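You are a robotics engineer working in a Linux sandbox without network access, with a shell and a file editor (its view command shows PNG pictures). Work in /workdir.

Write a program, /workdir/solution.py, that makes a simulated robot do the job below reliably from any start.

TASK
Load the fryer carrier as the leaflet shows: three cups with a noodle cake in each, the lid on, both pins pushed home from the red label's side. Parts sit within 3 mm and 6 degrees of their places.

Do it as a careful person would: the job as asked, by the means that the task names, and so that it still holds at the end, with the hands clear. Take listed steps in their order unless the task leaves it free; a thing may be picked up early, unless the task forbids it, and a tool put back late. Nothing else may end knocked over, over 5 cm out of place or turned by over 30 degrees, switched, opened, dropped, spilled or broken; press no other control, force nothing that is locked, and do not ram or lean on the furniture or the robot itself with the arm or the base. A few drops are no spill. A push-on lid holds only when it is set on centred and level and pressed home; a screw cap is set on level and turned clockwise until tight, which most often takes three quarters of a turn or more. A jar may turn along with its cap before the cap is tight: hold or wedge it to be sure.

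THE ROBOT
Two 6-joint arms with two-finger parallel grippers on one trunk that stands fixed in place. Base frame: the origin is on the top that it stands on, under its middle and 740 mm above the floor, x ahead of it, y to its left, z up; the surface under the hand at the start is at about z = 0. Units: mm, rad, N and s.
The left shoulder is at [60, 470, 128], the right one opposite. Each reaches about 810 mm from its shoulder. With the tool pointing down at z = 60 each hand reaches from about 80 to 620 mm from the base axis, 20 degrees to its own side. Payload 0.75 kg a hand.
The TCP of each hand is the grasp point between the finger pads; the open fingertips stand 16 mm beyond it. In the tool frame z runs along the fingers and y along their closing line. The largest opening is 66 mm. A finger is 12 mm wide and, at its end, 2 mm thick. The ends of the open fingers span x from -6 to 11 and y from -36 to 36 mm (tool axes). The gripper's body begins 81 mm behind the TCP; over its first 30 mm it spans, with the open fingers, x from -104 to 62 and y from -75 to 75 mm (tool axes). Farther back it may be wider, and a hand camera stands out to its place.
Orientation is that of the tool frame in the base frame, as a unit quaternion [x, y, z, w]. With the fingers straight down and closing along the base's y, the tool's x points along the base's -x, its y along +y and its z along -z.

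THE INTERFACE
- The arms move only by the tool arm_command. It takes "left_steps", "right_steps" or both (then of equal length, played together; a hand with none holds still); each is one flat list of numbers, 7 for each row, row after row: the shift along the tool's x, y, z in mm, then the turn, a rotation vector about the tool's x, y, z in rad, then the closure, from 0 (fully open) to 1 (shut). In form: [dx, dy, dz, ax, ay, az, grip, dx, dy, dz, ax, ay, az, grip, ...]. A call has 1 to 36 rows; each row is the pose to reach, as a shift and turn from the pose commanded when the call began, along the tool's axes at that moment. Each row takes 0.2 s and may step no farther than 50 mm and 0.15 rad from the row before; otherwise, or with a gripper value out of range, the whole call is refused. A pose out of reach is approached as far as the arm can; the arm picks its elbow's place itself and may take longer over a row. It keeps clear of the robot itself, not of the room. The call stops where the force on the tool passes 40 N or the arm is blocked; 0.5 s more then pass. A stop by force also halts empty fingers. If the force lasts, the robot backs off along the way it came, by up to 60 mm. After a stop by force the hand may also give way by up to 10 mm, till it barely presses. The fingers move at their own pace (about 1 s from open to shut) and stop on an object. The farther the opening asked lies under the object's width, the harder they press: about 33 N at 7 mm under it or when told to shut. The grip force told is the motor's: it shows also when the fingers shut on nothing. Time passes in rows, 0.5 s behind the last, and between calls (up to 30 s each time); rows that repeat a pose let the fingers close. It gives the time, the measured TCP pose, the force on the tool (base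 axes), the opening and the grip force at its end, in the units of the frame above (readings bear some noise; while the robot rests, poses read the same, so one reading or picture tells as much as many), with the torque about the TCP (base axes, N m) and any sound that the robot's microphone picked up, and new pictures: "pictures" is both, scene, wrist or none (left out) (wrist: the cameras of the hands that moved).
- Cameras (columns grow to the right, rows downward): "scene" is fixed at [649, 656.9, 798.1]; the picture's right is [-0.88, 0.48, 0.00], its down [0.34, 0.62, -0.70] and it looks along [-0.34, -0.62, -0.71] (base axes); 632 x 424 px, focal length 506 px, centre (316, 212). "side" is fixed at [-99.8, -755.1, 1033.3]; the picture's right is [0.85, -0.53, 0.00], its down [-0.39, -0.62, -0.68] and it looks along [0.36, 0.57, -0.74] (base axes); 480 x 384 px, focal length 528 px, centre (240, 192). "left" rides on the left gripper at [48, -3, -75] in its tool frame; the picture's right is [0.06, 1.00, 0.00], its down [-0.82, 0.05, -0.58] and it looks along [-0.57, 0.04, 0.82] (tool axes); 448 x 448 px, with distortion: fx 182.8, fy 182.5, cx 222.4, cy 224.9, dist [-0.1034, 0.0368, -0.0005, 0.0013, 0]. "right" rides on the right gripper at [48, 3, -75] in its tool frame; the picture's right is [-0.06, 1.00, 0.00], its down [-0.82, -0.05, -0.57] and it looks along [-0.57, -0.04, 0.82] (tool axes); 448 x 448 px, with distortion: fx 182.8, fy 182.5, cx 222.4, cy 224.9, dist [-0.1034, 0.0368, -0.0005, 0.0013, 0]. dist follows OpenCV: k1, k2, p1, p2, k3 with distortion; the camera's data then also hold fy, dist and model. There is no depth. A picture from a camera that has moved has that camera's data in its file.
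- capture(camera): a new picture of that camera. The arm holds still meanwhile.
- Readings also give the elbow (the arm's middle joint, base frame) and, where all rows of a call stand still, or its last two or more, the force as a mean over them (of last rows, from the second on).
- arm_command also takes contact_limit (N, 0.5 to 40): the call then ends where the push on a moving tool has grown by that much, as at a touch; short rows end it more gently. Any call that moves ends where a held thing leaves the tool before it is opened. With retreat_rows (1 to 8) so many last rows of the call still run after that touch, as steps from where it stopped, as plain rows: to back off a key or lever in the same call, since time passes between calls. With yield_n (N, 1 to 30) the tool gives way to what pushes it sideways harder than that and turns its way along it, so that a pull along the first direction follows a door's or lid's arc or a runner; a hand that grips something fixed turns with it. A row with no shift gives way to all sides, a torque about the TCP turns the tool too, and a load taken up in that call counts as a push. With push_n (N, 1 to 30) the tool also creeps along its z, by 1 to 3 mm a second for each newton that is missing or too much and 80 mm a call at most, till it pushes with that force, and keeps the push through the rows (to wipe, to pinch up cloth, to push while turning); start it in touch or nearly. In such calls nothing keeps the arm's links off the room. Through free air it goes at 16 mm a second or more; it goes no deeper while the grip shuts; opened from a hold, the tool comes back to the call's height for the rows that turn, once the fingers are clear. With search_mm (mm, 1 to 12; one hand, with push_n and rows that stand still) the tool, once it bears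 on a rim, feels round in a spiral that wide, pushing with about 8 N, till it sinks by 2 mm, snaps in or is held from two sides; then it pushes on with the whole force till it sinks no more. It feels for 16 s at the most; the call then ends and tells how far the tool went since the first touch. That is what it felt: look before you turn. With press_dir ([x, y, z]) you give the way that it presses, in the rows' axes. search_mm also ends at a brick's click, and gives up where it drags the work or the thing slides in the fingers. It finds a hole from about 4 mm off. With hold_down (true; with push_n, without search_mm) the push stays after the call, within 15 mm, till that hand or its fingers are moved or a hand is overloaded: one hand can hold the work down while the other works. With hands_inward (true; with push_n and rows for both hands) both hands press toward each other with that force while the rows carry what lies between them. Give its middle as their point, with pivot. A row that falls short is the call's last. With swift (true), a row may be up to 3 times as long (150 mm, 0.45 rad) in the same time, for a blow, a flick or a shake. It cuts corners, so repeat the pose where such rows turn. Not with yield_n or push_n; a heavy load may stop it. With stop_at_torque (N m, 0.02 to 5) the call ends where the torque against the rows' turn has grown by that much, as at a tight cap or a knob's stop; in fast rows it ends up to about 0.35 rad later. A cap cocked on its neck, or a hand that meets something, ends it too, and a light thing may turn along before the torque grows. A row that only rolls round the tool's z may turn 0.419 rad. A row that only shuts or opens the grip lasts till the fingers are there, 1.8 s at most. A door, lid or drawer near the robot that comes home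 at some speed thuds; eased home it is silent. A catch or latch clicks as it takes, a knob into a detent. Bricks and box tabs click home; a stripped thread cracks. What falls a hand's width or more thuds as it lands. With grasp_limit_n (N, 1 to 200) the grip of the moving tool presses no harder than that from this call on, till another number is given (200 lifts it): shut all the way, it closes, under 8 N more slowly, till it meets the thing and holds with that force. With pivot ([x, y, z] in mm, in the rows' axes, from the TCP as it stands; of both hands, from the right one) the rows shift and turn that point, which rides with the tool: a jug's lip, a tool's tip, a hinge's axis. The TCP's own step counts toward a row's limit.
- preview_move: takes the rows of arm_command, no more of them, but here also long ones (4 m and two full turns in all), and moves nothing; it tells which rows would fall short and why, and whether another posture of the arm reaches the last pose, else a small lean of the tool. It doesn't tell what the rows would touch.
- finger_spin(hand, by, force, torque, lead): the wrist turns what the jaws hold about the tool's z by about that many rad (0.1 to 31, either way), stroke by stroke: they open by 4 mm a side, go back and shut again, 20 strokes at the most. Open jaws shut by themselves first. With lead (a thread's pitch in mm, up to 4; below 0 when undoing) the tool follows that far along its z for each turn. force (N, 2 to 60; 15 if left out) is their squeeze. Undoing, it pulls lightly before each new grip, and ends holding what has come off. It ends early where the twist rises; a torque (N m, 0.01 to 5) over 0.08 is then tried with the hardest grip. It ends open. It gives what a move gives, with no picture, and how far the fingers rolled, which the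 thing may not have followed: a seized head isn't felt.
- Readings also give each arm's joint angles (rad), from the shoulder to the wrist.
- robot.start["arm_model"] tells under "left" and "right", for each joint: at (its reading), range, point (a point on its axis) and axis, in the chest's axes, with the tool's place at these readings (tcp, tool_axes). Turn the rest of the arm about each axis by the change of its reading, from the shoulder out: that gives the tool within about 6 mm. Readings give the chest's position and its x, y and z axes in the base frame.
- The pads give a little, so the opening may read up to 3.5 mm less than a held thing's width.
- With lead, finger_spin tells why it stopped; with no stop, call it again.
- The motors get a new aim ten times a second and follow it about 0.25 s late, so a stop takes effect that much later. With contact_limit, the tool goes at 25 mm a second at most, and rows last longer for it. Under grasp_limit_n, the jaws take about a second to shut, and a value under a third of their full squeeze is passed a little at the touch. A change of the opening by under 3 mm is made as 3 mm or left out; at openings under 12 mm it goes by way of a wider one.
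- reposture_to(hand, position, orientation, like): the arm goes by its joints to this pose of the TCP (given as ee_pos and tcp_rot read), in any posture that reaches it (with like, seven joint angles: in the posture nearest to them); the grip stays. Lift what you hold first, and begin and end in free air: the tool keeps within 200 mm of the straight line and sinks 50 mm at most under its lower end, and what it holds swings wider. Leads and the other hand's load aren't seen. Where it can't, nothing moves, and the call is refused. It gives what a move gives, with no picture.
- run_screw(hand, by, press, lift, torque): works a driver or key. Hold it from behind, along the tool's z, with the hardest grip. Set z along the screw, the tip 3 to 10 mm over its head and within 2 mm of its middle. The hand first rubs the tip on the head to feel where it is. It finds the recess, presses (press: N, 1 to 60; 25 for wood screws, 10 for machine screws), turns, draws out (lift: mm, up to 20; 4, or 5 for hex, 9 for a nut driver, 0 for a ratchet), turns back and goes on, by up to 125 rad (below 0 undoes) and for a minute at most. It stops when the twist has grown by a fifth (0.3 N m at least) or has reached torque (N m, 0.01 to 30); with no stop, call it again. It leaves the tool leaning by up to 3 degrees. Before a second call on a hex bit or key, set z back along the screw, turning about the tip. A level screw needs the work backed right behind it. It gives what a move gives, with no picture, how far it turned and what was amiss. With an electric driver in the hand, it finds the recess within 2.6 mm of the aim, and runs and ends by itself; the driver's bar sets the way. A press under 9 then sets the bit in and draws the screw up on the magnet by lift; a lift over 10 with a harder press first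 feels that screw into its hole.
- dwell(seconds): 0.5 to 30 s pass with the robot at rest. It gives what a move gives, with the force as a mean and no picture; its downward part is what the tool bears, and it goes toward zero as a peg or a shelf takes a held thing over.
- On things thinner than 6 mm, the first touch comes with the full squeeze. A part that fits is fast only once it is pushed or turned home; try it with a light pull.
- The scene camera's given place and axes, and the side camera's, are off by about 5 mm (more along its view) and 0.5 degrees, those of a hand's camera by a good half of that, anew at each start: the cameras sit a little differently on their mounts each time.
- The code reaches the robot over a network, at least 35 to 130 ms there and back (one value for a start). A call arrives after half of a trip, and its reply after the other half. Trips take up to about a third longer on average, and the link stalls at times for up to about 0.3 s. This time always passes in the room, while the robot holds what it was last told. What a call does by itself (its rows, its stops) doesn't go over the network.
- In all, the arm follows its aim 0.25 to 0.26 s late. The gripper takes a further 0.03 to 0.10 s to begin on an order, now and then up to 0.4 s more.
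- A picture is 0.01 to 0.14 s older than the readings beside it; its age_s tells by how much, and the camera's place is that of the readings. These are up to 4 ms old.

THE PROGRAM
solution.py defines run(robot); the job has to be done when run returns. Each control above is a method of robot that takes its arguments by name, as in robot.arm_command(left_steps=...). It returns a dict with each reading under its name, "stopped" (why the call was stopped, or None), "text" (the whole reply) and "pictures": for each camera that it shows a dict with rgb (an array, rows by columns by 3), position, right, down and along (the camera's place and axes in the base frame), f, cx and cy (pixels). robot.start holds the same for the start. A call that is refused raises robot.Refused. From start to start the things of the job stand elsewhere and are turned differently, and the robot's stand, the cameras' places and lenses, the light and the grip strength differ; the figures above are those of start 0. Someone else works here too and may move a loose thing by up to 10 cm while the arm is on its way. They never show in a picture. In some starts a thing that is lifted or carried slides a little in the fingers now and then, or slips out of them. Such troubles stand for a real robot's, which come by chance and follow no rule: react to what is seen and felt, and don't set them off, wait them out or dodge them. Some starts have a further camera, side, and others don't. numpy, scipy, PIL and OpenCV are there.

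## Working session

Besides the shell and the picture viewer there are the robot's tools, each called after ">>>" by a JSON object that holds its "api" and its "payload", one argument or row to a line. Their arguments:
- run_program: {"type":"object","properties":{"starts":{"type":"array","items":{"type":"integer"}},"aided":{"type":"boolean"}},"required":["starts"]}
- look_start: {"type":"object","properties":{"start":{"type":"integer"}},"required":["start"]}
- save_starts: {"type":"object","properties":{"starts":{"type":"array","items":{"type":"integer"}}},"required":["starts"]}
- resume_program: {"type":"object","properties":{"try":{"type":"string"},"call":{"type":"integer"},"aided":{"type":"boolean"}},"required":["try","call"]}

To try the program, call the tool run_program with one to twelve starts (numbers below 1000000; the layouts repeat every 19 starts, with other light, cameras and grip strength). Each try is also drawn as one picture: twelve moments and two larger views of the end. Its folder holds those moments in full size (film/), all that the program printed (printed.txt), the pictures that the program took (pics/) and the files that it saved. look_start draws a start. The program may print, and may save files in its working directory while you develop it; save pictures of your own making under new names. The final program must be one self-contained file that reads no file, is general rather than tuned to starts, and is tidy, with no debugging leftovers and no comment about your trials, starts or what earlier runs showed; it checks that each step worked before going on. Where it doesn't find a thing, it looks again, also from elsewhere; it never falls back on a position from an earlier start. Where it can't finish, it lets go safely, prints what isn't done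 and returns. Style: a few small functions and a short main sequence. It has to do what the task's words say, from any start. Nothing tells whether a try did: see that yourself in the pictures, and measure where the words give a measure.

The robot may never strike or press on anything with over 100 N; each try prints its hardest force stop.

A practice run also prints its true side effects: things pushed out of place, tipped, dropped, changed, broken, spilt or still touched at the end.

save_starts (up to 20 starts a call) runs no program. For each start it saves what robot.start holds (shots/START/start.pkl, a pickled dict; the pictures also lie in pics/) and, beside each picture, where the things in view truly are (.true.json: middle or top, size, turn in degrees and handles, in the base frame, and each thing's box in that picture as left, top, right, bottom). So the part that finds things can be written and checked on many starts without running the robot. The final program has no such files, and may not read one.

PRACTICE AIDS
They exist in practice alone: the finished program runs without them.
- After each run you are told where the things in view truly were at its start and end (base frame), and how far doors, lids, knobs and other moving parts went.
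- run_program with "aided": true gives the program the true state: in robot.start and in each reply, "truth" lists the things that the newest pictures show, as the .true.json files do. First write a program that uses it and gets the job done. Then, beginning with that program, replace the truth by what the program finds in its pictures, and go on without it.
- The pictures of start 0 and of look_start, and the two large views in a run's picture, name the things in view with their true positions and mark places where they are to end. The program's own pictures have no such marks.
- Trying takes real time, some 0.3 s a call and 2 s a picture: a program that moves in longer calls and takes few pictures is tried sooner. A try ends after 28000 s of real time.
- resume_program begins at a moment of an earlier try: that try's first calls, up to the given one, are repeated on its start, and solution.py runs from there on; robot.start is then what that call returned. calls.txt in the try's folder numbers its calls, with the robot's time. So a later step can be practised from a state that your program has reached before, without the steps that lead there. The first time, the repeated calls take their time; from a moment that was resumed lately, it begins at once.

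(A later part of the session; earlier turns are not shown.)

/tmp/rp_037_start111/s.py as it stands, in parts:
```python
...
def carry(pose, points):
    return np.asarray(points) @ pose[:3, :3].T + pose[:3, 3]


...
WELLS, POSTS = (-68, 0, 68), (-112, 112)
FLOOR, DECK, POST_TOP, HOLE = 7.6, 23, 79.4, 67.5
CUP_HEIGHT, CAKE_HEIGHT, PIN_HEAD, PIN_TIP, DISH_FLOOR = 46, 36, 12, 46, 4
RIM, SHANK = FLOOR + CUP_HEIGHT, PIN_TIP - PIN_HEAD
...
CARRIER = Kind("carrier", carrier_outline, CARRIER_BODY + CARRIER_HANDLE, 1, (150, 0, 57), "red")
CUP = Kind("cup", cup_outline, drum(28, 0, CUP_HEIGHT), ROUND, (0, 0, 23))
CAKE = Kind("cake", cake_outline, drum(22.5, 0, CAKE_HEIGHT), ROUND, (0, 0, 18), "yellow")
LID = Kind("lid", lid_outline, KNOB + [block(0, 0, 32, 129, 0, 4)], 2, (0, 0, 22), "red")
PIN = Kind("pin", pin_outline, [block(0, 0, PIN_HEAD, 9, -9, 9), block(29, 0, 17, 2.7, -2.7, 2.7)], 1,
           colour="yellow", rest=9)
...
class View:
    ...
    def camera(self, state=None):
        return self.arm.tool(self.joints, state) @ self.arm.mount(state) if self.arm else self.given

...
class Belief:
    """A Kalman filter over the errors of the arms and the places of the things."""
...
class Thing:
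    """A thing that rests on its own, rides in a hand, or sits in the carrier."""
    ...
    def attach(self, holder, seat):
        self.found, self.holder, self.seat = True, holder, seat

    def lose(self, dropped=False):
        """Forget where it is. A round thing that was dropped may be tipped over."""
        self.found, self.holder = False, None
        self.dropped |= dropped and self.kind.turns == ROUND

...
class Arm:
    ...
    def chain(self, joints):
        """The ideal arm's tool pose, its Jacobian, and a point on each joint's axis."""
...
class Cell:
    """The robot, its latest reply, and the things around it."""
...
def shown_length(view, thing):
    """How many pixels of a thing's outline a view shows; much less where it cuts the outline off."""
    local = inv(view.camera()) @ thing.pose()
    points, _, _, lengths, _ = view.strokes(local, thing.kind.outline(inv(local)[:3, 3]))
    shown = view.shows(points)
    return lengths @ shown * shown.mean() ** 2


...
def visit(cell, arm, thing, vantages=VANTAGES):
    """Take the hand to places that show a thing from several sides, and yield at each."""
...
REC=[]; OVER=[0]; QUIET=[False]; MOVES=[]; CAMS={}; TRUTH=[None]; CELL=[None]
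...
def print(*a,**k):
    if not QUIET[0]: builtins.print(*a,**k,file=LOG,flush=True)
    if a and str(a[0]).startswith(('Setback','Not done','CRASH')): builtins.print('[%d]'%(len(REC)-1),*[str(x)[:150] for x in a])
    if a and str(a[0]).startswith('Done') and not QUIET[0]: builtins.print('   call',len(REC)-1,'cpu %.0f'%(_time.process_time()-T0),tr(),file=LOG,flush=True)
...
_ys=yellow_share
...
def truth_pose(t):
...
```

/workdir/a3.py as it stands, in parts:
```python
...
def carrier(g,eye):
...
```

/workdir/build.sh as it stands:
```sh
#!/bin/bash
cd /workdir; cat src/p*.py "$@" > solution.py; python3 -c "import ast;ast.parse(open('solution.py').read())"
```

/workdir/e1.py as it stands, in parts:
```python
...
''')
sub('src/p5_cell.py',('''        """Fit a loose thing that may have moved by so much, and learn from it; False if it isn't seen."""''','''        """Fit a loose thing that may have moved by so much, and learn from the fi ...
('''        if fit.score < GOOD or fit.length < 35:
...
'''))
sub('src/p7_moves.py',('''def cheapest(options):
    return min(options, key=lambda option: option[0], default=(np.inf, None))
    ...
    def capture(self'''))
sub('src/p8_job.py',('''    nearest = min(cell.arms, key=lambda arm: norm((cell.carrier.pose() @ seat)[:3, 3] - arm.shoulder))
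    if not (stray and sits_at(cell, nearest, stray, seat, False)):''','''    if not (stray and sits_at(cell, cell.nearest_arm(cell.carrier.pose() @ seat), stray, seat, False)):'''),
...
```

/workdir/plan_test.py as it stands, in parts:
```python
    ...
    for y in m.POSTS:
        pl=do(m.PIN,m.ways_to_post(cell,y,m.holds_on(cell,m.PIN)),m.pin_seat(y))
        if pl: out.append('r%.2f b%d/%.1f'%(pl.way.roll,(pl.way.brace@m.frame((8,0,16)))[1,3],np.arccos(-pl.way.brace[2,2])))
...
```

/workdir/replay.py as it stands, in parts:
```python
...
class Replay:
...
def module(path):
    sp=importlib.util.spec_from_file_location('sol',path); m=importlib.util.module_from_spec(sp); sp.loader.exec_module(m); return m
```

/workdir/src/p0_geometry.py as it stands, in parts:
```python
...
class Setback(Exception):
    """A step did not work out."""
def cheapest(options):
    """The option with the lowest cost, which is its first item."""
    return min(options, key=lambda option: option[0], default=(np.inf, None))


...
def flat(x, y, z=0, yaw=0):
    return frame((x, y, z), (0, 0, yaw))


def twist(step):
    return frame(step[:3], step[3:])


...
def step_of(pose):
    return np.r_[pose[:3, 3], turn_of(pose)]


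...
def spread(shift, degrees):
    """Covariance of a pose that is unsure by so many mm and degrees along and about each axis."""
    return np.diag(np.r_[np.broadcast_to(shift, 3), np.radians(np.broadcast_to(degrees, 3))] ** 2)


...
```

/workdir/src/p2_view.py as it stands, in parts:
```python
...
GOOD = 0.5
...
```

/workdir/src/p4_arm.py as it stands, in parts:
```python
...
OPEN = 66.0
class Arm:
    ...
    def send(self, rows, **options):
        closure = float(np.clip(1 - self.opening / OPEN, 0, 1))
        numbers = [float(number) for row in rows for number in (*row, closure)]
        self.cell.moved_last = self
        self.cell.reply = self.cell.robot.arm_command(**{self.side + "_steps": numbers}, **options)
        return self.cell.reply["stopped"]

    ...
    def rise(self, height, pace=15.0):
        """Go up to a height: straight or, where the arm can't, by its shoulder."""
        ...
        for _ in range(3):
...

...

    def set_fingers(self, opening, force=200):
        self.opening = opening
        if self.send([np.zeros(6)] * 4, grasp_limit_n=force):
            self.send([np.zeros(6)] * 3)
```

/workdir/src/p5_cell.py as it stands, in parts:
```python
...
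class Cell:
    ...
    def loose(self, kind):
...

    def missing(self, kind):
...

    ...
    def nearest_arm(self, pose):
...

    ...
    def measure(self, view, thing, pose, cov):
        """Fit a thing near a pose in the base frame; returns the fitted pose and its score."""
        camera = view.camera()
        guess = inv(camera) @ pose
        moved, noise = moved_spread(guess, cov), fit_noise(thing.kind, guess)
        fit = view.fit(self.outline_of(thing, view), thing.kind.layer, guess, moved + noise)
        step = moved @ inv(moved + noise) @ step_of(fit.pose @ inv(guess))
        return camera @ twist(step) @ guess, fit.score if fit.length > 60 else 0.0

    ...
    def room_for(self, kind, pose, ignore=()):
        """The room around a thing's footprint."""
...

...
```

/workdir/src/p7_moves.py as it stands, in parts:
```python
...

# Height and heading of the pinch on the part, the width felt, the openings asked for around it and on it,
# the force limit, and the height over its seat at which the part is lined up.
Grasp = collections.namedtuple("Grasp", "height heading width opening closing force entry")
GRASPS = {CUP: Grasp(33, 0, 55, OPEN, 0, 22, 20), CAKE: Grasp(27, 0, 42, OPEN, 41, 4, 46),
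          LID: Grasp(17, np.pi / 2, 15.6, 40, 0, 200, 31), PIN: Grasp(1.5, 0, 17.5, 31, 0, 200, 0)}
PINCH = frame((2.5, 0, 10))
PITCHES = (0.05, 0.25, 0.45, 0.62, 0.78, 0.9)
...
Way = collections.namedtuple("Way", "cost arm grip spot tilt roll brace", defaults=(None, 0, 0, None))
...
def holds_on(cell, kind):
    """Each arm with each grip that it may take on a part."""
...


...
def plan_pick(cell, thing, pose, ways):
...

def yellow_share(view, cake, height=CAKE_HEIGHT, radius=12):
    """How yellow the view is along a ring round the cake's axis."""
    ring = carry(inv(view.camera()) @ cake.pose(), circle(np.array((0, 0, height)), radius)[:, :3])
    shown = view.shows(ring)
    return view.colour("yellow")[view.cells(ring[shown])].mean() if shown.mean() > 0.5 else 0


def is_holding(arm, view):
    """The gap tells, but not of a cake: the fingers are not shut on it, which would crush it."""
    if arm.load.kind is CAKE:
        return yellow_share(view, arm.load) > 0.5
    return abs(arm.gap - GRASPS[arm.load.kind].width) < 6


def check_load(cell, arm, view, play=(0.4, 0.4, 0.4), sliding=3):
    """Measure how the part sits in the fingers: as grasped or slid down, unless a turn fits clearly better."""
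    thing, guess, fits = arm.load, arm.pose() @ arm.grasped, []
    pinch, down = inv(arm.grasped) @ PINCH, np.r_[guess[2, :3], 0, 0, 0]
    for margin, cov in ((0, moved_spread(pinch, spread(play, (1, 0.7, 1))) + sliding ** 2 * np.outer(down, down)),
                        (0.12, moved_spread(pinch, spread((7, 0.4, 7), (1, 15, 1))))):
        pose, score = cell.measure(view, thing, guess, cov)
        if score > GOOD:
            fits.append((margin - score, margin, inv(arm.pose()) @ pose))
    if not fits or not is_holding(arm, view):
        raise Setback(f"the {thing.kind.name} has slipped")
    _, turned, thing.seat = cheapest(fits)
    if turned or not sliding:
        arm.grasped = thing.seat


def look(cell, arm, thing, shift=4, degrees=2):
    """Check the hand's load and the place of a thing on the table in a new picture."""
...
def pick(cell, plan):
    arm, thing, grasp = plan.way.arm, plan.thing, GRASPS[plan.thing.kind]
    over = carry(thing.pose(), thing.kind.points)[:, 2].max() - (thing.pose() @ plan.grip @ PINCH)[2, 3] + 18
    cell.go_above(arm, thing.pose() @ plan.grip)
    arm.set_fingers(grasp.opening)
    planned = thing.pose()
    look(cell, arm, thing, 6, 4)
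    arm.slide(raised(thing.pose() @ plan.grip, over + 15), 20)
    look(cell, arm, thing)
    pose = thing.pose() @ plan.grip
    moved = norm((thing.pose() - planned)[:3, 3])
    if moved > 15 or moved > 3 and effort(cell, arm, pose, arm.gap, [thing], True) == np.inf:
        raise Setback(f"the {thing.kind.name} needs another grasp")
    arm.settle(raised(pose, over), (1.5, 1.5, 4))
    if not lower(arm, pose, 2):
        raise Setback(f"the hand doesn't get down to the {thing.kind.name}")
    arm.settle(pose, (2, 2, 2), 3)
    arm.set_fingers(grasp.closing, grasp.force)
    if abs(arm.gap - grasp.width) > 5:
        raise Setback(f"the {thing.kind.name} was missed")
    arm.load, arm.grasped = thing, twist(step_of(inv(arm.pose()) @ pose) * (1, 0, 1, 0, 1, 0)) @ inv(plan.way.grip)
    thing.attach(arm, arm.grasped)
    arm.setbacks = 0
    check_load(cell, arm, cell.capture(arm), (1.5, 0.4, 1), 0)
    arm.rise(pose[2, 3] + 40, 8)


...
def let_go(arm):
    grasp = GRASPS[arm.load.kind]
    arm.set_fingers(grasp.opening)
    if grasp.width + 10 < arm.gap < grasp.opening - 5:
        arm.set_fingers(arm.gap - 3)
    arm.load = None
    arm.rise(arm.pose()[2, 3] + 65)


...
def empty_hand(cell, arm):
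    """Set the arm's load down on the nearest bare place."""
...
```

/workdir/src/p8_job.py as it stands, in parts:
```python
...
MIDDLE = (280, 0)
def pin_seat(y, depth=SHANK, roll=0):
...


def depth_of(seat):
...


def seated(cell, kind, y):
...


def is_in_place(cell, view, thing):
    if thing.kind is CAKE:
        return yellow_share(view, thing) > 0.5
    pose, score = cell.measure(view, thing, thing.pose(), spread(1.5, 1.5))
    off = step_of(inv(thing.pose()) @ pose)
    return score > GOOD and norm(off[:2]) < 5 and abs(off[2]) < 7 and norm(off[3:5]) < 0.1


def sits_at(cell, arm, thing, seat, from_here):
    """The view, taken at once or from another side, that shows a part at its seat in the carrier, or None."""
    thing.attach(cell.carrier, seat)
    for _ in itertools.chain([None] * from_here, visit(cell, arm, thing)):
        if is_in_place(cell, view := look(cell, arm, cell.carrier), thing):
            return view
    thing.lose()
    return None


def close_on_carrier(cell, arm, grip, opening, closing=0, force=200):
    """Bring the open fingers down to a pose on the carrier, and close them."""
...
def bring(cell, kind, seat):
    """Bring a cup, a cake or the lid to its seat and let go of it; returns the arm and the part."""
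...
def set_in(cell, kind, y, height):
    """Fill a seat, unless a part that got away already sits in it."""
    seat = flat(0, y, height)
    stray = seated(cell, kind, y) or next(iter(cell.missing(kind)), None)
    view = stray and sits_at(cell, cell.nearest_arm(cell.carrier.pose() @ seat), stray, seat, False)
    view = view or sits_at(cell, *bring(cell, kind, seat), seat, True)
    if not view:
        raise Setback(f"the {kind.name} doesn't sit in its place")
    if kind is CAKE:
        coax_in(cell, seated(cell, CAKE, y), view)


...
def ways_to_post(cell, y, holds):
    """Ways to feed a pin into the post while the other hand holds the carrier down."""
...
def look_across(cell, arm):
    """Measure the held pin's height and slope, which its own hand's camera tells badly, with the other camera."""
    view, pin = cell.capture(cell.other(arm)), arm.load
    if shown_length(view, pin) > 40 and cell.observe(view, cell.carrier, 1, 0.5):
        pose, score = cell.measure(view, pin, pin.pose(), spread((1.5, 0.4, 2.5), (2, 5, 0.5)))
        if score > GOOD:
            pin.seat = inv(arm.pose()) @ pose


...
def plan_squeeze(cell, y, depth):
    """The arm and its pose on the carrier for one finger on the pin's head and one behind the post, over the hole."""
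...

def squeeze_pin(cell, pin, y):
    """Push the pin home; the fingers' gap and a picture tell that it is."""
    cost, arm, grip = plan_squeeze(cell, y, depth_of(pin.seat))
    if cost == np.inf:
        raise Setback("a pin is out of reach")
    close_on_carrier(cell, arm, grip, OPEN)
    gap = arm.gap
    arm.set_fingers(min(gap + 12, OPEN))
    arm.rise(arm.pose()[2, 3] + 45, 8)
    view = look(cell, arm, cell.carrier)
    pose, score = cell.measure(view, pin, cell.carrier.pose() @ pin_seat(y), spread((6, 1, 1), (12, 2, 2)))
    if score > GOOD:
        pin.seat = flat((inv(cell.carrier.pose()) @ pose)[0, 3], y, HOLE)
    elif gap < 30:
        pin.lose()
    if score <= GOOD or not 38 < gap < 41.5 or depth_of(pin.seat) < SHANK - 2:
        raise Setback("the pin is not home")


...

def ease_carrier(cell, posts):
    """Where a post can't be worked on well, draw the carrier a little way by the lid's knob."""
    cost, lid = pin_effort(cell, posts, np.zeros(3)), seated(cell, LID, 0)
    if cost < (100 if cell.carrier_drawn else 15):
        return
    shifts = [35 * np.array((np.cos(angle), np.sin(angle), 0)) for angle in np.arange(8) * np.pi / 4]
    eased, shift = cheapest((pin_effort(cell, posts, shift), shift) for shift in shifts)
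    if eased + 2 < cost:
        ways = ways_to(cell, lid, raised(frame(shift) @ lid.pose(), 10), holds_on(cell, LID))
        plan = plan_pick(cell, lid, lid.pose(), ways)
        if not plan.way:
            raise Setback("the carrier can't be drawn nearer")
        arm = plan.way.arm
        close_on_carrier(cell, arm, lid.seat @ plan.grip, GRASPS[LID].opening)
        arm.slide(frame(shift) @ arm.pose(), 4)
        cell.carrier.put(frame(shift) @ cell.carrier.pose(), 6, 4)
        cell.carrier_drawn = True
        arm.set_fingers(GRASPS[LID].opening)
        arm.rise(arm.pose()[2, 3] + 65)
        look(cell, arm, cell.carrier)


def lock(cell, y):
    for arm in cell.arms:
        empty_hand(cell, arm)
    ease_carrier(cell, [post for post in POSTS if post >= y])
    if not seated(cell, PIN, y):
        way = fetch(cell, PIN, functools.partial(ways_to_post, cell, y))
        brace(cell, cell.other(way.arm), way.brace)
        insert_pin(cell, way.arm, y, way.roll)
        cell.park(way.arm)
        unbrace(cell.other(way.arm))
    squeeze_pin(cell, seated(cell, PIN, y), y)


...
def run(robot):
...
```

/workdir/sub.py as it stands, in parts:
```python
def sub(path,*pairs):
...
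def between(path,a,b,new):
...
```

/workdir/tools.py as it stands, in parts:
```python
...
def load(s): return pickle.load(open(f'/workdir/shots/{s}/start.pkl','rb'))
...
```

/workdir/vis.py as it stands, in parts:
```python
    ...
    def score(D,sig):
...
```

View /workdir/v/r.png

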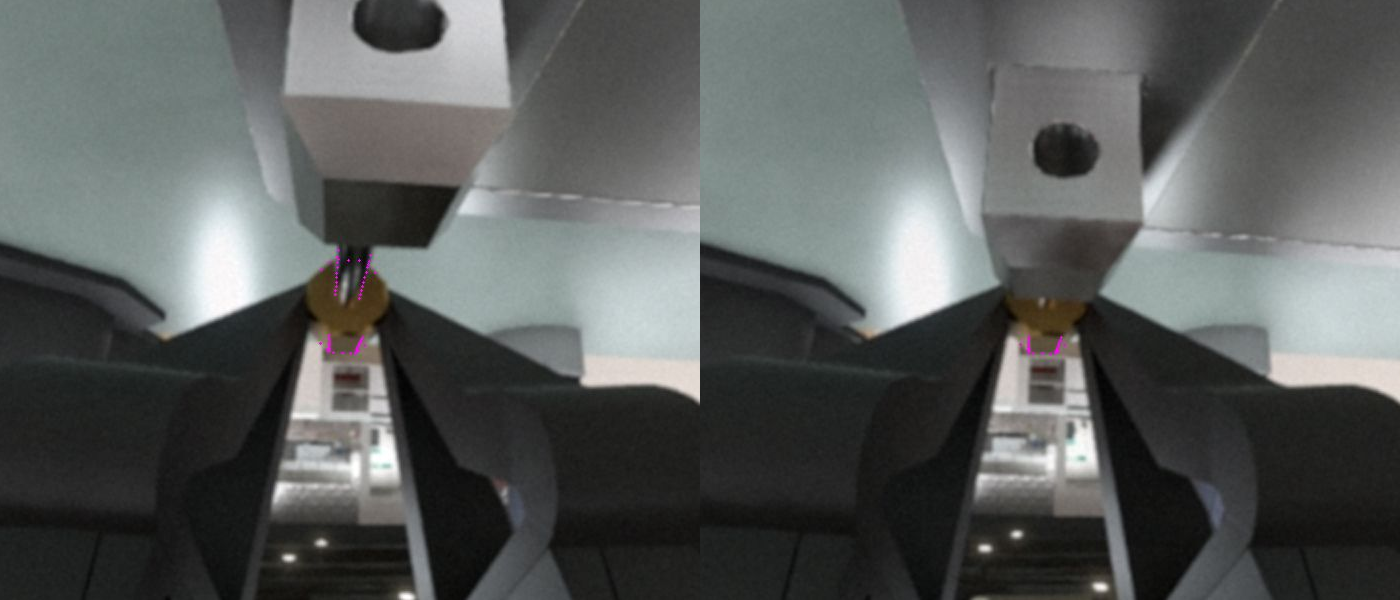

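```bash
cd /workdir && rm -rf src_bak2 && cp -r src src_bak2 && python3 - <<'E'
from sub import *
sub('src/p4_arm.py',('''        if self.send([np.zeros(6)] * 4, grasp_limit_n=force):
            self.send([np.zeros(6)] * 3)
''','''        if self.send([np.zeros(6)] * 4, grasp_limit_n=force):
            self.opening = self.gap if abs(self.gap - opening) < 3 else opening
            self.send([np.zeros(6)] * 3)
'''),('''    def set_fingers(self, opening, force=200):
''','''    def set_fingers(self, opening, force=200):
        """Fingers that are stopped near the opening stay where they are: they can't make small steps."""
'''))
sub('src/p5_cell.py',('returns the fitted pose and its score.','returns the fitted pose and the fit.'),
 ('return camera @ twist(step) @ guess, fit.score if fit.length > 60 else 0.0','return camera @ twist(step) @ guess, fit'))
sub('src/p7_moves.py',
('''# Height and heading of the pinch on the part, the width felt, the openings asked for around it and on it,
# the force limit, and the height over its seat at which the part is lined up.
Grasp = collections.namedtuple("Grasp", "height heading width opening closing force entry")
GRASPS = {CUP: Grasp(33, 0, 55, OPEN, 0, 22, 20), CAKE: Grasp(27, 0, 42, OPEN, 41, 4, 46),
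          LID: Grasp(17, np.pi / 2, 15.6, 40, 0, 200, 31), PIN: Grasp(1.5, 0, 17.5, 31, 0, 200, 0)}
''','''# Height and heading of the pinch on the part, the least and the most gap of fingers that hold it, the openings
# asked for around it and on it, the force limit, and the height over its seat at which the part is lined up.
Grasp = collections.namedtuple("Grasp", "height heading least most opening closing force entry")
GRASPS = {CUP: Grasp(33, 0, 49, 60, OPEN, 0, 22, 20), CAKE: Grasp(27, 0, 35, 42.8, OPEN, 41, 4, 46),
          LID: Grasp(17, np.pi / 2, 10, 21, 40, 0, 200, 31), PIN: Grasp(1.5, 0, 12, 23, 31, 0, 200, 0)}
'''),
('''    return abs(arm.gap - GRASPS[arm.load.kind].width) < 6
''','''    return GRASPS[arm.load.kind].least < arm.gap < GRASPS[arm.load.kind].most
'''),
('''        pose, score = cell.measure(view, thing, guess, cov)
        if score > GOOD:
            fits.append((margin - score, margin, inv(arm.pose()) @ pose))
''','''        pose, fit = cell.measure(view, thing, guess, cov)
        mostly_hidden = fit.length < 60
        if (not margin) if mostly_hidden else fit:
            fits.append((margin - fit.score, margin, inv(arm.pose()) @ pose))
'''),
('    if abs(arm.gap - grasp.width) > 5:\n','    if not grasp.least < arm.gap < grasp.most:\n'),
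('    if grasp.width + 10 < arm.gap < grasp.opening - 5:','    if grasp.most + 7 < arm.gap < grasp.opening - 5:'))
sub('src/p8_job.py',
('''    pose, score = cell.measure(view, thing, thing.pose(), spread(1.5, 1.5))
    off = step_of(inv(thing.pose()) @ pose)
    return score > GOOD and norm''','''    pose, fit = cell.measure(view, thing, thing.pose(), spread(1.5, 1.5))
    off = step_of(inv(thing.pose()) @ pose)
    return fit and norm'''),
('''        pose, score = cell.measure(view, pin, pin.pose(), spread((1.5, 0.4, 2.5), (2, 5, 0.5)))
        if score > GOOD:
''','''        pose, fit = cell.measure(view, pin, pin.pose(), spread((1.5, 0.4, 2.5), (2, 5, 0.5)))
        if fit:
'''))
between('src/p8_job.py','def squeeze_pin','def ease_carrier','''def sticks_in_post(cell, arm, pin, y):
    """Whether a new picture shows the pin in the post; if so, how deep it is in is noted."""
    view = look(cell, arm, cell.carrier)
    pose, fit = cell.measure(view, pin, pin.pose(), spread((8, 1, 1), (12, 2, 2)))
    if fit:
        pin.seat = flat((inv(cell.carrier.pose()) @ pose)[0, 3], y, HOLE)
    return fit


def squeeze_pin(cell, pin, y):
    """Push the pin home; the fingers' gap and a picture tell that it is."""
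    cost, arm, grip = plan_squeeze(cell, y, depth_of(pin.seat))
    if cost == np.inf:
        raise Setback("a pin is out of reach")
    close_on_carrier(cell, arm, grip, OPEN)
    gap, pin.seat = arm.gap, pin_seat(y)
    arm.set_fingers(min(gap + 12, OPEN))
    arm.rise(arm.pose()[2, 3] + 45, 8)
    if not sticks_in_post(cell, arm, pin, y):
        pin.lose()
    if not pin.found or not 38 < gap < 41.5 or depth_of(pin.seat) < SHANK - 2:
        raise Setback("the pin is not home")


def pin_effort(cell, posts, shift):
    """How awkward the worst of these posts, or of the loose pins, would be with the carrier shifted."""
    cell.belief.state[cell.carrier.slot] += shift
    pose, riders = cell.carrier.pose(), [thing for thing in cell.things if cell.carrier in (thing, thing.holder)]
    cost, holds = np.inf, holds_on(cell, PIN)
    if not any(shift) or cell.room_for(CARRIER, pose, riders) > 8:
        costs = [plan_pick(cell, pin, pin.pose(), [Way(0, *hold) for hold in holds]).cost for pin in cell.loose(PIN)]
        for y in posts:
            feeding = 0 if seated(cell, PIN, y) else cheapest(ways_to_post(cell, y, holds))[0]
            costs.append(feeding + plan_squeeze(cell, y, 20)[0])
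        cost = min(max(costs), 100 + norm(pose[:2, 3] - MIDDLE))
    cell.belief.state[cell.carrier.slot] -= shift
    return cost


''')
sub('src/p8_job.py',('''def lock(cell, y):
    for arm in cell.arms:
        empty_hand(cell, arm)
''','''def seek_in_post(cell, pin, y):
    """Look whether a pin that got away sticks in the post."""
    pin.attach(cell.carrier, pin_seat(y, 24))
    arm = cell.nearest_arm(pin.pose())
    if sum(bool(sticks_in_post(cell, arm, pin, y)) for _ in visit(cell, arm, pin)) < 2:
        pin.lose()


def lock(cell, y):
    for arm in cell.arms:
        empty_hand(cell, arm)
    if cell.missing(PIN) and not seated(cell, PIN, y):
        seek_in_post(cell, cell.missing(PIN)[0], y)
'''))
E
grep -n "width\|score > GOOD\|score <= GOOD" src/*.py; cat mock.py; cat drop.py
```

```text
src/p2_view.py:203:        return bool(self.score > GOOD and self.length > 35)
# smoke test: ideal arms, vision stubbed; optional random setbacks.  mock.py FAULTRATE STARTS...
import sys,time,os,copy; os.environ['OMP_NUM_THREADS']=os.environ['OPENBLAS_NUM_THREADS']='1'
from replay import *; from tools import *; from numpy.linalg import inv,norm
os.makedirs('/tmp/m%d'%os.getpid(),exist_ok=True); os.chdir('/tmp/m%d'%os.getpid()); m=module('/workdir/solution.py')
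rate=float(sys.argv[1]); rng=np.random.default_rng(int(time.time()))
class Robot:
    Refused=RuntimeError
    def __init__(s,n): s.start=load(n); s.r=dict(s.start); s.n=0
    def capture(s,camera): s.n+=1; return {'pictures':{camera:s.start['pictures'][camera]},'text':'','stopped':None}
    def dwell(s,seconds): return s.r
    def arm_command(s,**k):
        s.n+=1; cell=m.CELL[0]; r=dict(s.r); r['text']=''; r['stopped']=None; r['pictures']={}
        for arm in cell.arms:
            rows=k.get(arm.side+'_steps')
            if rows is None: continue
            rows=np.reshape(rows,(-1,7)); assert len(rows)<=36
            d=np.diff(np.vstack([np.zeros(7),rows]),axis=0); assert norm(d[:,:3],axis=1).max()<=50 and norm(d[:,3:6],axis=1).max()<=.15
            q=arm.joints.copy(); p0=arm.chain(q)[0]
            for row in rows:
                for _ in range(4):
                    p,J,_=arm.chain(q); q=q+np.linalg.solve(J,m.gap_between(p0@m.twist(row[:6]),p))
            full=np.zeros(7); full[m.JOINTS]=q; r[arm.side+'_joint angles']=list(full)
            gap=66*(1-rows[-1,6]); tip=m.carry(arm.tool(q),(0,0,10))
            if gap<5:
                if r[arm.side+'_finger_gap']<64 and r.get(arm.side+'shut'): gap=r[arm.side+'_finger_gap']
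                elif k.get('grasp_limit_n')!=10:
                    t=min([t for t in cell.known() if t.kind in m.GRASPS],key=lambda t:norm(m.carry(t.pose(),(0,0,m.GRASPS[t.kind].height))-tip))
                    gap=39.9 if t.kind is m.PIN and t.holder is cell.carrier and r[arm.side+'_finger_gap']>50 else m.GRASPS[t.kind].width
            r[arm.side+'shut']=rows[-1,6]>.95; r[arm.side+'_finger_gap']=gap
        if rng.random()<rate/4: r['stopped']='stopped (mock)'
        s.r=r; return r
def fit(self,outline_at,layer,guess,cov):
    outline_at(guess); f=m.Fit(guess); f.length=200; f.score=np.float64(.7 if rng.random()>rate else .2); return f
m.View.fit=fit
m.Arm.softness=lambda s,j:np.array([np.zeros(6),np.full(6,1e-6)])
m.yellow_share=lambda v,c,*a:0 if a and rng.random()>5*rate else 1
col=m.View.colour; m.View.colour=lambda s,n:np.ones(s.size[::-1])
for n in map(int,sys.argv[2:]):
    T=[m.truth_pose(t) for t in truth(n)]; where={}
    if os.environ.get('MOVE'):
        class Rb: start=load(n)
        c=m.Cell(Rb)
        for k,p in T:
            f=[x for x in c.things if x.kind is k and not x.found]
            if f: f[0].put(m.flat(*p[:2,3],0,m.yaw_of(p)),1,1)
        i=[k for k,_ in T].index(m.CARRIER)
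        for _ in range(200):
            a,d=rng.uniform(0,6.28),rng.uniform(50,95); p=m.flat(d*np.cos(a),d*np.sin(a))@T[i][1]
            if c.room_for(m.CARRIER,p,[c.carrier])>8: T[i]=(m.CARRIER,p); print('carrier',p[:2,3],'%.0f'%np.degrees(m.yaw_of(p)),'room %.0f'%c.room_for(m.CARRIER,p,[c.carrier])); break
    def identify(cell,views,kinds):
        for th in cell.things:
            if th.kind in kinds and not th.found:
                free=[p for k,p in T if k is th.kind and all(norm((o.pose()-p)[:2,3])>20 for o in cell.known(k))]
                if free: th.put(m.flat(*free[0][:2,3],0,m.yaw_of(free[0])),2,1)
    m.identify=identify; m.REC.clear(); r=Robot(n); t0=time.time(); m.LOG.seek(0); m.LOG.truncate()
    m.run(r); L=open('log.txt').read()
    print(n,'calls',r.n,'%.0fs'%(time.time()-t0),'DONE' if 'Done: pin 2' in L else 'FAIL',L[L.index('Traceback'):][-900:] if 'Traceback' in L else '',flush=True)
_pick1=pick; DROPS=[]; DR=[]
def pick(cell,plan):
    _pick1(cell,plan); arm=plan.way.arm
    if not DR:
        DR.append(np.random.default_rng(int(abs(sum(cell.robot.start['left_ee_pos']))*10))); DROPS.extend([CUP,CAKE]+[[LID],[PIN]][DR[0].integers(2)])
    if plan.thing.kind in DROPS:
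        DROPS.remove(plan.thing.kind); g=DR[0]; h=g.uniform(90,150); tilt=g.uniform(.3,.9)*(plan.thing.kind is not LID)
        arm.rise(h); pose=arm.pose(); keep=arm.opening
        try: arm.slide(pose@frame(turn=(0,-tilt,0)))
        except Setback: pass
        arm.set_fingers(OPEN); arm.set_fingers(keep); arm.slide(pose); cell.robot.capture(camera='scene')
        print('Setback: TEST DROP',plan.thing.kind.name,'h %d tilt %.1f'%(h,tilt),[(t['name'][-4:],t['centre'],t['tilt']) for t in TRUTH[0] or [] if t["tilt"]>5])
```

```bash
cd /workdir && cat wk.py; echo ----; cat wk2.py; echo ----; cat replay.py; ls runs | cut -c1-3 | uniq -c | tr '\n' ' '; df -h . | tail -1
```

```text
import sys,os,re; os.environ['OMP_NUM_THREADS']=os.environ['OPENBLAS_NUM_THREADS']='1'
from replay import *; from rv import rec
for name in sys.argv[1:]:
    s=open(f'/workdir/runs/{name}/solution.py').read()
    s=s.replace("        fit.merit = fit.score - 0.004","        A,B=(slopes[:,:3].T*lengths*support)@slopes[:,:3],(slopes[:,:3].T*lengths)@slopes[:,:3]; E=np.eye(3)*np.trace(B)*.002; fit.weak=np.linalg.eigvals(np.linalg.solve(B+E,A+E*fit.score)).real.min()\n        fit.merit = fit.score - 0.004")
    s=s.replace("    if QUIET[0]: return f\n","    print('W',call,fr.f_code.co_name[:4],name,'%.2f %.2f %d'%(f.score,getattr(f,'weak',0),f.length),sys._getframe(2).f_code.co_name); return f\n").replace("pickle.dump(REC,","(REC,")
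    d='/tmp/rp_'+name; os.makedirs(d,exist_ok=True); os.chdir(d); open('s.py','w').write(s)
    with contextlib.redirect_stdout(io.StringIO()): module('s.py').run(Replay(rec(name)))
----
import glob,numpy as np,collections
D=collections.defaultdict(list)
for f in glob.glob('/tmp/rp_037*/log.txt'):
    for l in open(f):
        if l.startswith('W'):
            _,c,fn,n,s,w,L,up=l.split(); s=float(s); w=float(w)
            if s>.5 and int(L)>35: D[n,fn,up,'113' in f and n=='lid' and int(c)>=413].append((w,s,f[17:-8],c))
for k in sorted(D): v=sorted(D[k]); print(k,len(v),np.percentile([x[0] for x in v],[5,50,95]).round(2),v[:3])
----
import pickle,sys,io,contextlib,importlib.util,os,numpy as np
class Replay:
    Refused=RuntimeError
    def __init__(s,R): s.R=R; s.k=0; s.start=R[0][2]
    def __getattr__(s,n):
        def call(**k):
            s.k+=1; assert s.R[s.k][0]==n,(s.k,n,s.R[s.k][0]); return s.R[s.k][2]
        return call
def module(path):
    sp=importlib.util.spec_from_file_location('sol',path); m=importlib.util.module_from_spec(sp); sp.loader.exec_module(m); return m
      1 002       1 003       3 004       1 005       1 006       1 007       1 008       1 009       1 010       8 011       1 012      12 013       6 014       8 015       8 016       8 017       1 018       1 019       1 020       1 021       1 022       1 023       1 024       1 026       1 027       8 028       1 029       1 030       1 031       1 032       1 033       1 034       1 035       1 036       8 037 /dev/vda        252G  5.9G   76G   8% /
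```

```bash
cd /workdir && python3 - <<'E'
from sub import *
between('src/p8_job.py','def is_in_place','def sits_at','''def is_in_place(cell, view, thing):
    """Whether the view shows a part at its seat; of a pin, it is noted how deep it is in."""
    if thing.kind is CAKE:
        return yellow_share(view, thing) > 0.5
    if thing.kind is PIN:
        pose, fit = cell.measure(view, thing, thing.pose(), spread((8, 1, 1), (12, 2, 2)))
        if fit:
            thing.seat[0, 3] = (inv(cell.carrier.pose()) @ pose)[0, 3]
        return fit and yellow_share(view, thing, 0, 5) > 0.3
    pose, fit = cell.measure(view, thing, thing.pose(), spread(1.5, 1.5))
    off = step_of(inv(thing.pose()) @ pose)
    return fit and norm(off[:2]) < 5 and abs(off[2]) < 7 and norm(off[3:5]) < 0.1


''')
between('src/p8_job.py','def sticks_in_post','def pin_effort','''def squeeze_pin(cell, pin, y):
    """Push the pin home; the fingers' gap and a picture tell that it is."""
    cost, arm, grip = plan_squeeze(cell, y, depth_of(pin.seat))
    if cost == np.inf:
        raise Setback("a pin is out of reach")
    close_on_carrier(cell, arm, grip, OPEN)
    gap = arm.gap
    arm.set_fingers(min(gap + 12, OPEN))
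    arm.rise(arm.pose()[2, 3] + 45, 8)
    if not (sits_at(cell, arm, pin, pin_seat(y), True) and 38 < gap < 41.5 and depth_of(pin.seat) > SHANK - 2):
        raise Setback("the pin is not home")


''')
between('src/p8_job.py','def seek_in_post','def lock','')
sub('src/p8_job.py',('''        seek_in_post(cell, cell.missing(PIN)[0], y)
''','''        sits_at(cell, None, cell.missing(PIN)[0], pin_seat(y, 24))
'''),
('''def sits_at(cell, arm, thing, seat, from_here):
    """The view, taken at once or from another side, that shows a part at its seat in the carrier, or None."""
    thing.attach(cell.carrier, seat)
    for _ in itertools.chain([None] * from_here, visit(cell, arm, thing)):
''','''def sits_at(cell, arm, thing, seat):
    """The view that shows a part at its seat in the carrier, or None. An arm that is given looks at once."""
    thing.attach(cell.carrier, seat)
    at_once, arm = [None] * bool(arm), arm or cell.nearest_arm(thing.pose())
    for _ in itertools.chain(at_once, visit(cell, arm, thing)):
'''),
('sits_at(cell, cell.nearest_arm(cell.carrier.pose() @ seat), stray, seat, False)','sits_at(cell, None, stray, seat)'),
('sits_at(cell, *bring(cell, kind, seat), seat, True)','sits_at(cell, *bring(cell, kind, seat), seat)'),
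('pin_seat(y), True)','pin_seat(y))'))
sub('src/p7_moves.py',('''def yellow_share(view, cake, height=CAKE_HEIGHT, radius=12):
    """How yellow the view is along a ring round the cake's axis."""
    ring = carry(inv(view.camera()) @ cake.pose(),''','''def yellow_share(view, thing, height=CAKE_HEIGHT, radius=12):
    """How yellow the view is along a ring round a thing's upright."""
    ring = carry(inv(view.camera()) @ thing.pose(),'''))
sub('mock.py',('m.GRASPS[t.kind].width','m.GRASPS[t.kind].least+6'),("0 if a and rng.random()>5*rate else 1","0 if a and a[1]>20 and rng.random()>5*rate else 1"))
E
./build.sh dev.py
cat > pp.py <<'E'
# offline: the pin-in-post check on recorded views of the carrier
import sys,os,re; os.environ['OMP_NUM_THREADS']=os.environ['OPENBLAS_NUM_THREADS']='1'
from replay import *; from rv import rec
new=open('/workdir/solution.py').read()
for name in sys.argv[1:]:
    s=open(f'/workdir/runs/{name}/solution.py').read().replace("pickle.dump(REC,","(REC,").replace("    if QUIET[0]: return f\n","    return f\n")
    s+='''
_obs=Cell.observe
def obs(self,view,thing,*a):
    r=_obs(self,view,thing,*a)
    if thing is self.carrier and r and seated(self,LID,0):
        global RANDOM
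        keep=copy.deepcopy(RANDOM); C=thing.pose()
        for y in POSTS:
            pin=seated(self,PIN,y) or Thing(Belief(),PIN); P=C@pin_seat(y,24)
            T=[(inv(C)@truth_pose(t)[1])[:3,3] for t in TRUTH[0] if 'pin' in t['name'] and norm(t['centre']-P[:3,3])<60]
            if any(a.load and norm((a.load.pose()-P)[:3,3])<60 for a in self.arms): continue
            pose,score=self.measure(view,pin,P,spread((8,1,1),(12,2,2)))
            q=Thing(Belief(),PIN); q.attach(thing,pin_seat(y,depth_of(inv(C)@pose)))
            print('PP',view.call,y,'PIN' if T else 'none','%.2f yel %.2f depth %.1f shown %d'%(score,_ys(view,q,0,5),depth_of(q.seat),shown_length(view,q)),np.round(T))
        RANDOM=keep
    return r
Cell.observe=obs
'''
    d='/tmp/pp_'+name; os.makedirs(d,exist_ok=True); os.chdir(d); open('s.py','w').write(s)
    with contextlib.redirect_stdout(io.StringIO()): module('s.py').run(Replay(rec(name)))
E
(timeout 560 python3 pp.py 037_start101 037_start102 &  timeout 560 python3 pp.py 037_start109 037_start111 ; wait); grep -h "^PP" /tmp/pp_*/log.txt | awk '$4=="PIN" || $5>0.4 || $7>0.2' | head -120;  grep -h "^PP" /tmp/pp_*/log.txt | wc -l
```

```text
PP 548 -112 none 0.42 yel 0.01 depth 35.3 shown 188 []
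PP 552 -112 none 0.48 yel 0.03 depth 15.9 shown 61 []
PP 554 -112 none 0.49 yel 0.48 depth 48.9 shown 202 []
PP 570 -112 none 0.45 yel 0.44 depth 48.5 shown 185 []
PP 631 -112 PIN 0.73 yel 1.00 depth 19.6 shown 229 [[ -31. -116.   67.]]
PP 633 -112 PIN 0.77 yel 1.00 depth 19.2 shown 332 [[ -31. -116.   67.]]
PP 646 -112 PIN 0.76 yel 1.00 depth 34.2 shown 293 [[ -17. -115.   67.]]
PP 665 -112 PIN 0.71 yel 0.78 depth 32.1 shown 246 [[ -17. -115.   67.]]
PP 674 -112 PIN 0.00 yel 0.00 depth 24.0 shown 25 [[ -16. -116.   67.]]
PP 674 112 none 0.00 yel 1.00 depth 24.0 shown 178 []
PP 677 -112 PIN 0.00 yel 0.00 depth 24.0 shown 0 [[ -14. -116.   67.]]
PP 683 -112 PIN 0.00 yel 0.00 depth 24.0 shown 0 [[ -14. -116.   67.]]
PP 686 -112 PIN 0.00 yel 0.00 depth 24.0 shown 0 [[ -13. -116.   67.]]
PP 689 -112 PIN 0.00 yel 0.00 depth 24.0 shown 0 [[ -14. -116.   67.]]
PP 692 -112 PIN 0.00 yel 0.00 depth 24.0 shown 0 [[ -14. -116.   67.]]
PP 695 -112 PIN 0.00 yel 0.00 depth 24.0 shown 0 [[ -13. -116.   67.]]
PP 698 -112 PIN 0.00 yel 0.00 depth 24.0 shown 0 [[ -14. -116.   67.]]
PP 711 -112 PIN 0.00 yel 0.00 depth 24.0 shown 0 [[ -15. -117.   67.]]
PP 711 112 PIN 0.76 yel 1.00 depth 22.1 shown 260 [[-30. 108.  67.]]
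PP 713 -112 PIN 0.00 yel 0.00 depth 24.0 shown 0 [[ -15. -117.   67.]]
PP 713 112 PIN 0.72 yel 1.00 depth 22.8 shown 343 [[-30. 108.  67.]]
PP 726 -112 PIN 0.00 yel 0.00 depth 24.0 shown 0 [[ -16. -117.   67.]]
PP 726 112 PIN 0.72 yel 1.00 depth 34.0 shown 311 [[-18. 108.  67.]]
PP 470 -112 none 0.44 yel 0.00 depth 14.6 shown 170 []
PP 479 -112 none 0.00 yel 1.00 depth 24.0 shown 152 []
PP 513 -112 PIN 0.75 yel 1.00 depth 21.6 shown 264 [[ -36. -110.   67.]]
PP 515 -112 PIN 0.78 yel 1.00 depth 21.8 shown 323 [[ -35. -110.   67.]]
PP 528 -112 PIN 0.76 yel 1.00 depth 34.0 shown 297 [[ -22. -110.   67.]]
PP 544 -112 PIN 0.00 yel 0.00 depth 24.0 shown 0 [[ -22. -110.   67.]]
PP 544 112 none 0.42 yel 0.00 depth 35.1 shown 107 []
PP 552 -112 PIN 0.77 yel 1.00 depth 30.8 shown 97 [[ -24. -111.   67.]]
PP 552 112 none 0.59 yel 0.00 depth 0.4 shown 182 []
PP 555 -112 PIN 0.00 yel 0.00 depth 24.0 shown 0 [[ -23. -111.   67.]]
PP 562 -112 PIN 0.00 yel 0.00 depth 24.0 shown 0 [[ -23. -110.   67.]]
PP 565 -112 PIN 0.00 yel 0.00 depth 24.0 shown 0 [[ -23. -110.   67.]]
PP 568 -112 PIN 0.00 yel 0.00 depth 24.0 shown 0 [[ -23. -110.   67.]]
PP 571 -112 PIN 0.00 yel 0.00 depth 24.0 shown 0 [[ -23. -110.   67.]]
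PP 581 -112 PIN 0.69 yel 1.00 depth 33.8 shown 134 [[ -23. -110.   67.]]
PP 581 112 PIN 0.72 yel 1.00 depth 18.0 shown 237 [[ -6. 113.  67.]]
PP 583 -112 PIN 0.68 yel 1.00 depth 34.0 shown 154 [[ -23. -110.   67.]]
PP 583 112 PIN 0.70 yel 1.00 depth 18.3 shown 311 [[ -6. 113.  67.]]
PP 592 -112 PIN 0.67 yel 1.00 depth 33.5 shown 148 [[ -24. -110.   67.]]
PP 592 112 PIN 0.72 yel 1.00 depth 33.9 shown 283 [[  9. 114.  67.]]
PP 555 112 none 0.41 yel 0.14 depth 50.7 shown 186 []
PP 580 -112 none 0.00 yel 1.00 depth 24.0 shown 127 []
PP 615 -112 PIN 0.62 yel 1.00 depth 24.8 shown 279 [[ -35. -112.   67.]]
PP 617 -112 PIN 0.73 yel 1.00 depth 25.0 shown 343 [[ -35. -112.   67.]]
PP 626 -112 PIN 0.67 yel 1.00 depth 34.1 shown 318 [[ -25. -112.   67.]]
PP 647 -112 PIN 0.00 yel 0.00 depth 24.0 shown 0 [[ -25. -113.   67.]]
PP 655 -112 PIN 0.00 yel 1.00 depth 34.2 shown 124 [[ -25. -112.   67.]]
PP 655 112 none 0.00 yel 1.00 depth 24.0 shown 122 []
PP 658 -112 PIN 0.00 yel 0.00 depth 24.0 shown 0 [[ -26. -112.   67.]]
PP 659 -112 PIN 0.00 yel 0.00 depth 24.0 shown 0 [[ -27. -112.   67.]]
PP 663 -112 PIN 0.00 yel 0.00 depth 24.0 shown 0 [[ -27. -112.   67.]]
PP 666 -112 PIN 0.00 yel 0.00 depth 24.0 shown 0 [[ -27. -112.   67.]]
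PP 669 -112 PIN 0.00 yel 0.00 depth 24.0 shown 0 [[ -27. -112.   67.]]
PP 672 -112 PIN 0.00 yel 0.00 depth 24.0 shown 0 [[ -27. -112.   67.]]
PP 675 -112 PIN 0.00 yel 0.00 depth 24.0 shown 0 [[ -27. -112.   67.]]
PP 685 -112 PIN 0.68 yel 1.00 depth 33.9 shown 128 [[ -27. -112.   67.]]
PP 685 112 PIN 0.65 yel 1.00 depth 20.1 shown 253 [[-41. 112.  67.]]
PP 687 -112 PIN 0.71 yel 1.00 depth 33.7 shown 143 [[ -27. -112.   67.]]
PP 687 112 PIN 0.68 yel 1.00 depth 20.0 shown 322 [[-41. 112.  67.]]
PP 700 -112 PIN 0.70 yel 1.00 depth 33.4 shown 139 [[ -26. -112.   67.]]
PP 700 112 PIN 0.62 yel 1.00 depth 33.6 shown 293 [[-26. 112.  67.]]
PP 538 -112 none 0.41 yel 0.00 depth 37.0 shown 172 []
PP 541 -112 none 0.45 yel 0.08 depth 49.2 shown 174 []
PP 543 -112 none 0.55 yel 0.15 depth 48.8 shown 205 []
PP 553 -112 none 0.46 yel 0.13 depth 49.5 shown 187 []
PP 593 -112 none 0.46 yel 0.00 depth 34.7 shown 177 []
PP 601 -112 none 0.52 yel 0.22 depth 20.8 shown 178 []
PP 638 -112 PIN 0.68 yel 1.00 depth 24.0 shown 277 [[ -31. -112.   67.]]
PP 640 -112 PIN 0.72 yel 1.00 depth 23.9 shown 337 [[ -31. -112.   67.]]
PP 640 112 none 0.41 yel 0.14 depth 49.6 shown 134 []
PP 648 -112 PIN 0.72 yel 1.00 depth 33.6 shown 308 [[ -21. -113.   67.]]
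PP 648 112 none 0.42 yel 0.12 depth 49.1 shown 131 []
PP 676 -112 PIN 0.00 yel 0.00 depth 22.6 shown 33 [[ -21. -111.   67.]]
PP 676 112 none 0.00 yel 0.90 depth 28.5 shown 163 []
PP 706 -112 PIN 0.69 yel 1.00 depth 33.7 shown 132 [[ -20. -111.   67.]]
PP 706 112 PIN 0.66 yel 1.00 depth 23.8 shown 262 [[-32. 113.  67.]]
PP 708 -112 PIN 0.71 yel 1.00 depth 33.7 shown 148 [[ -20. -111.   67.]]
PP 708 112 PIN 0.66 yel 1.00 depth 24.3 shown 341 [[-32. 113.  67.]]
PP 716 -112 PIN 0.66 yel 1.00 depth 33.8 shown 143 [[ -21. -111.   67.]]
PP 716 112 PIN 0.62 yel 1.00 depth 34.0 shown 309 [[-22. 114.  67.]]
156
```

```bash
cd /workdir && sed -i 's/yellow_share(view, thing, 0, 5) > 0.3/yellow_share(view, thing, 0, 5) > 0.6/' src/p8_job.py && ./build.sh dev.py && (python3 mock.py 0 0 2 > /tmp/o1 2>&1 & python3 mock.py 0.03 5 6 > /tmp/o2 2>&1; wait); cat /tmp/o1 /tmp/o2 | cut -c1-200 | tail -50
```

```text
0 calls 373 43s DONE 
2 calls 437 124s DONE 
[46] Setback: the left arm stopped (mock)
[245] Setback: the right arm stopped (mock)
[262] Setback: the cake has slipped
[380] Setback: the right arm stopped (mock)
[450] Setback: the right arm stopped (mock)
[532] Setback: the left arm stopped (mock)
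5 calls 537 58s DONE 
[322] Setback: the left arm stopped (mock)
6 calls 399 66s DONE 
```

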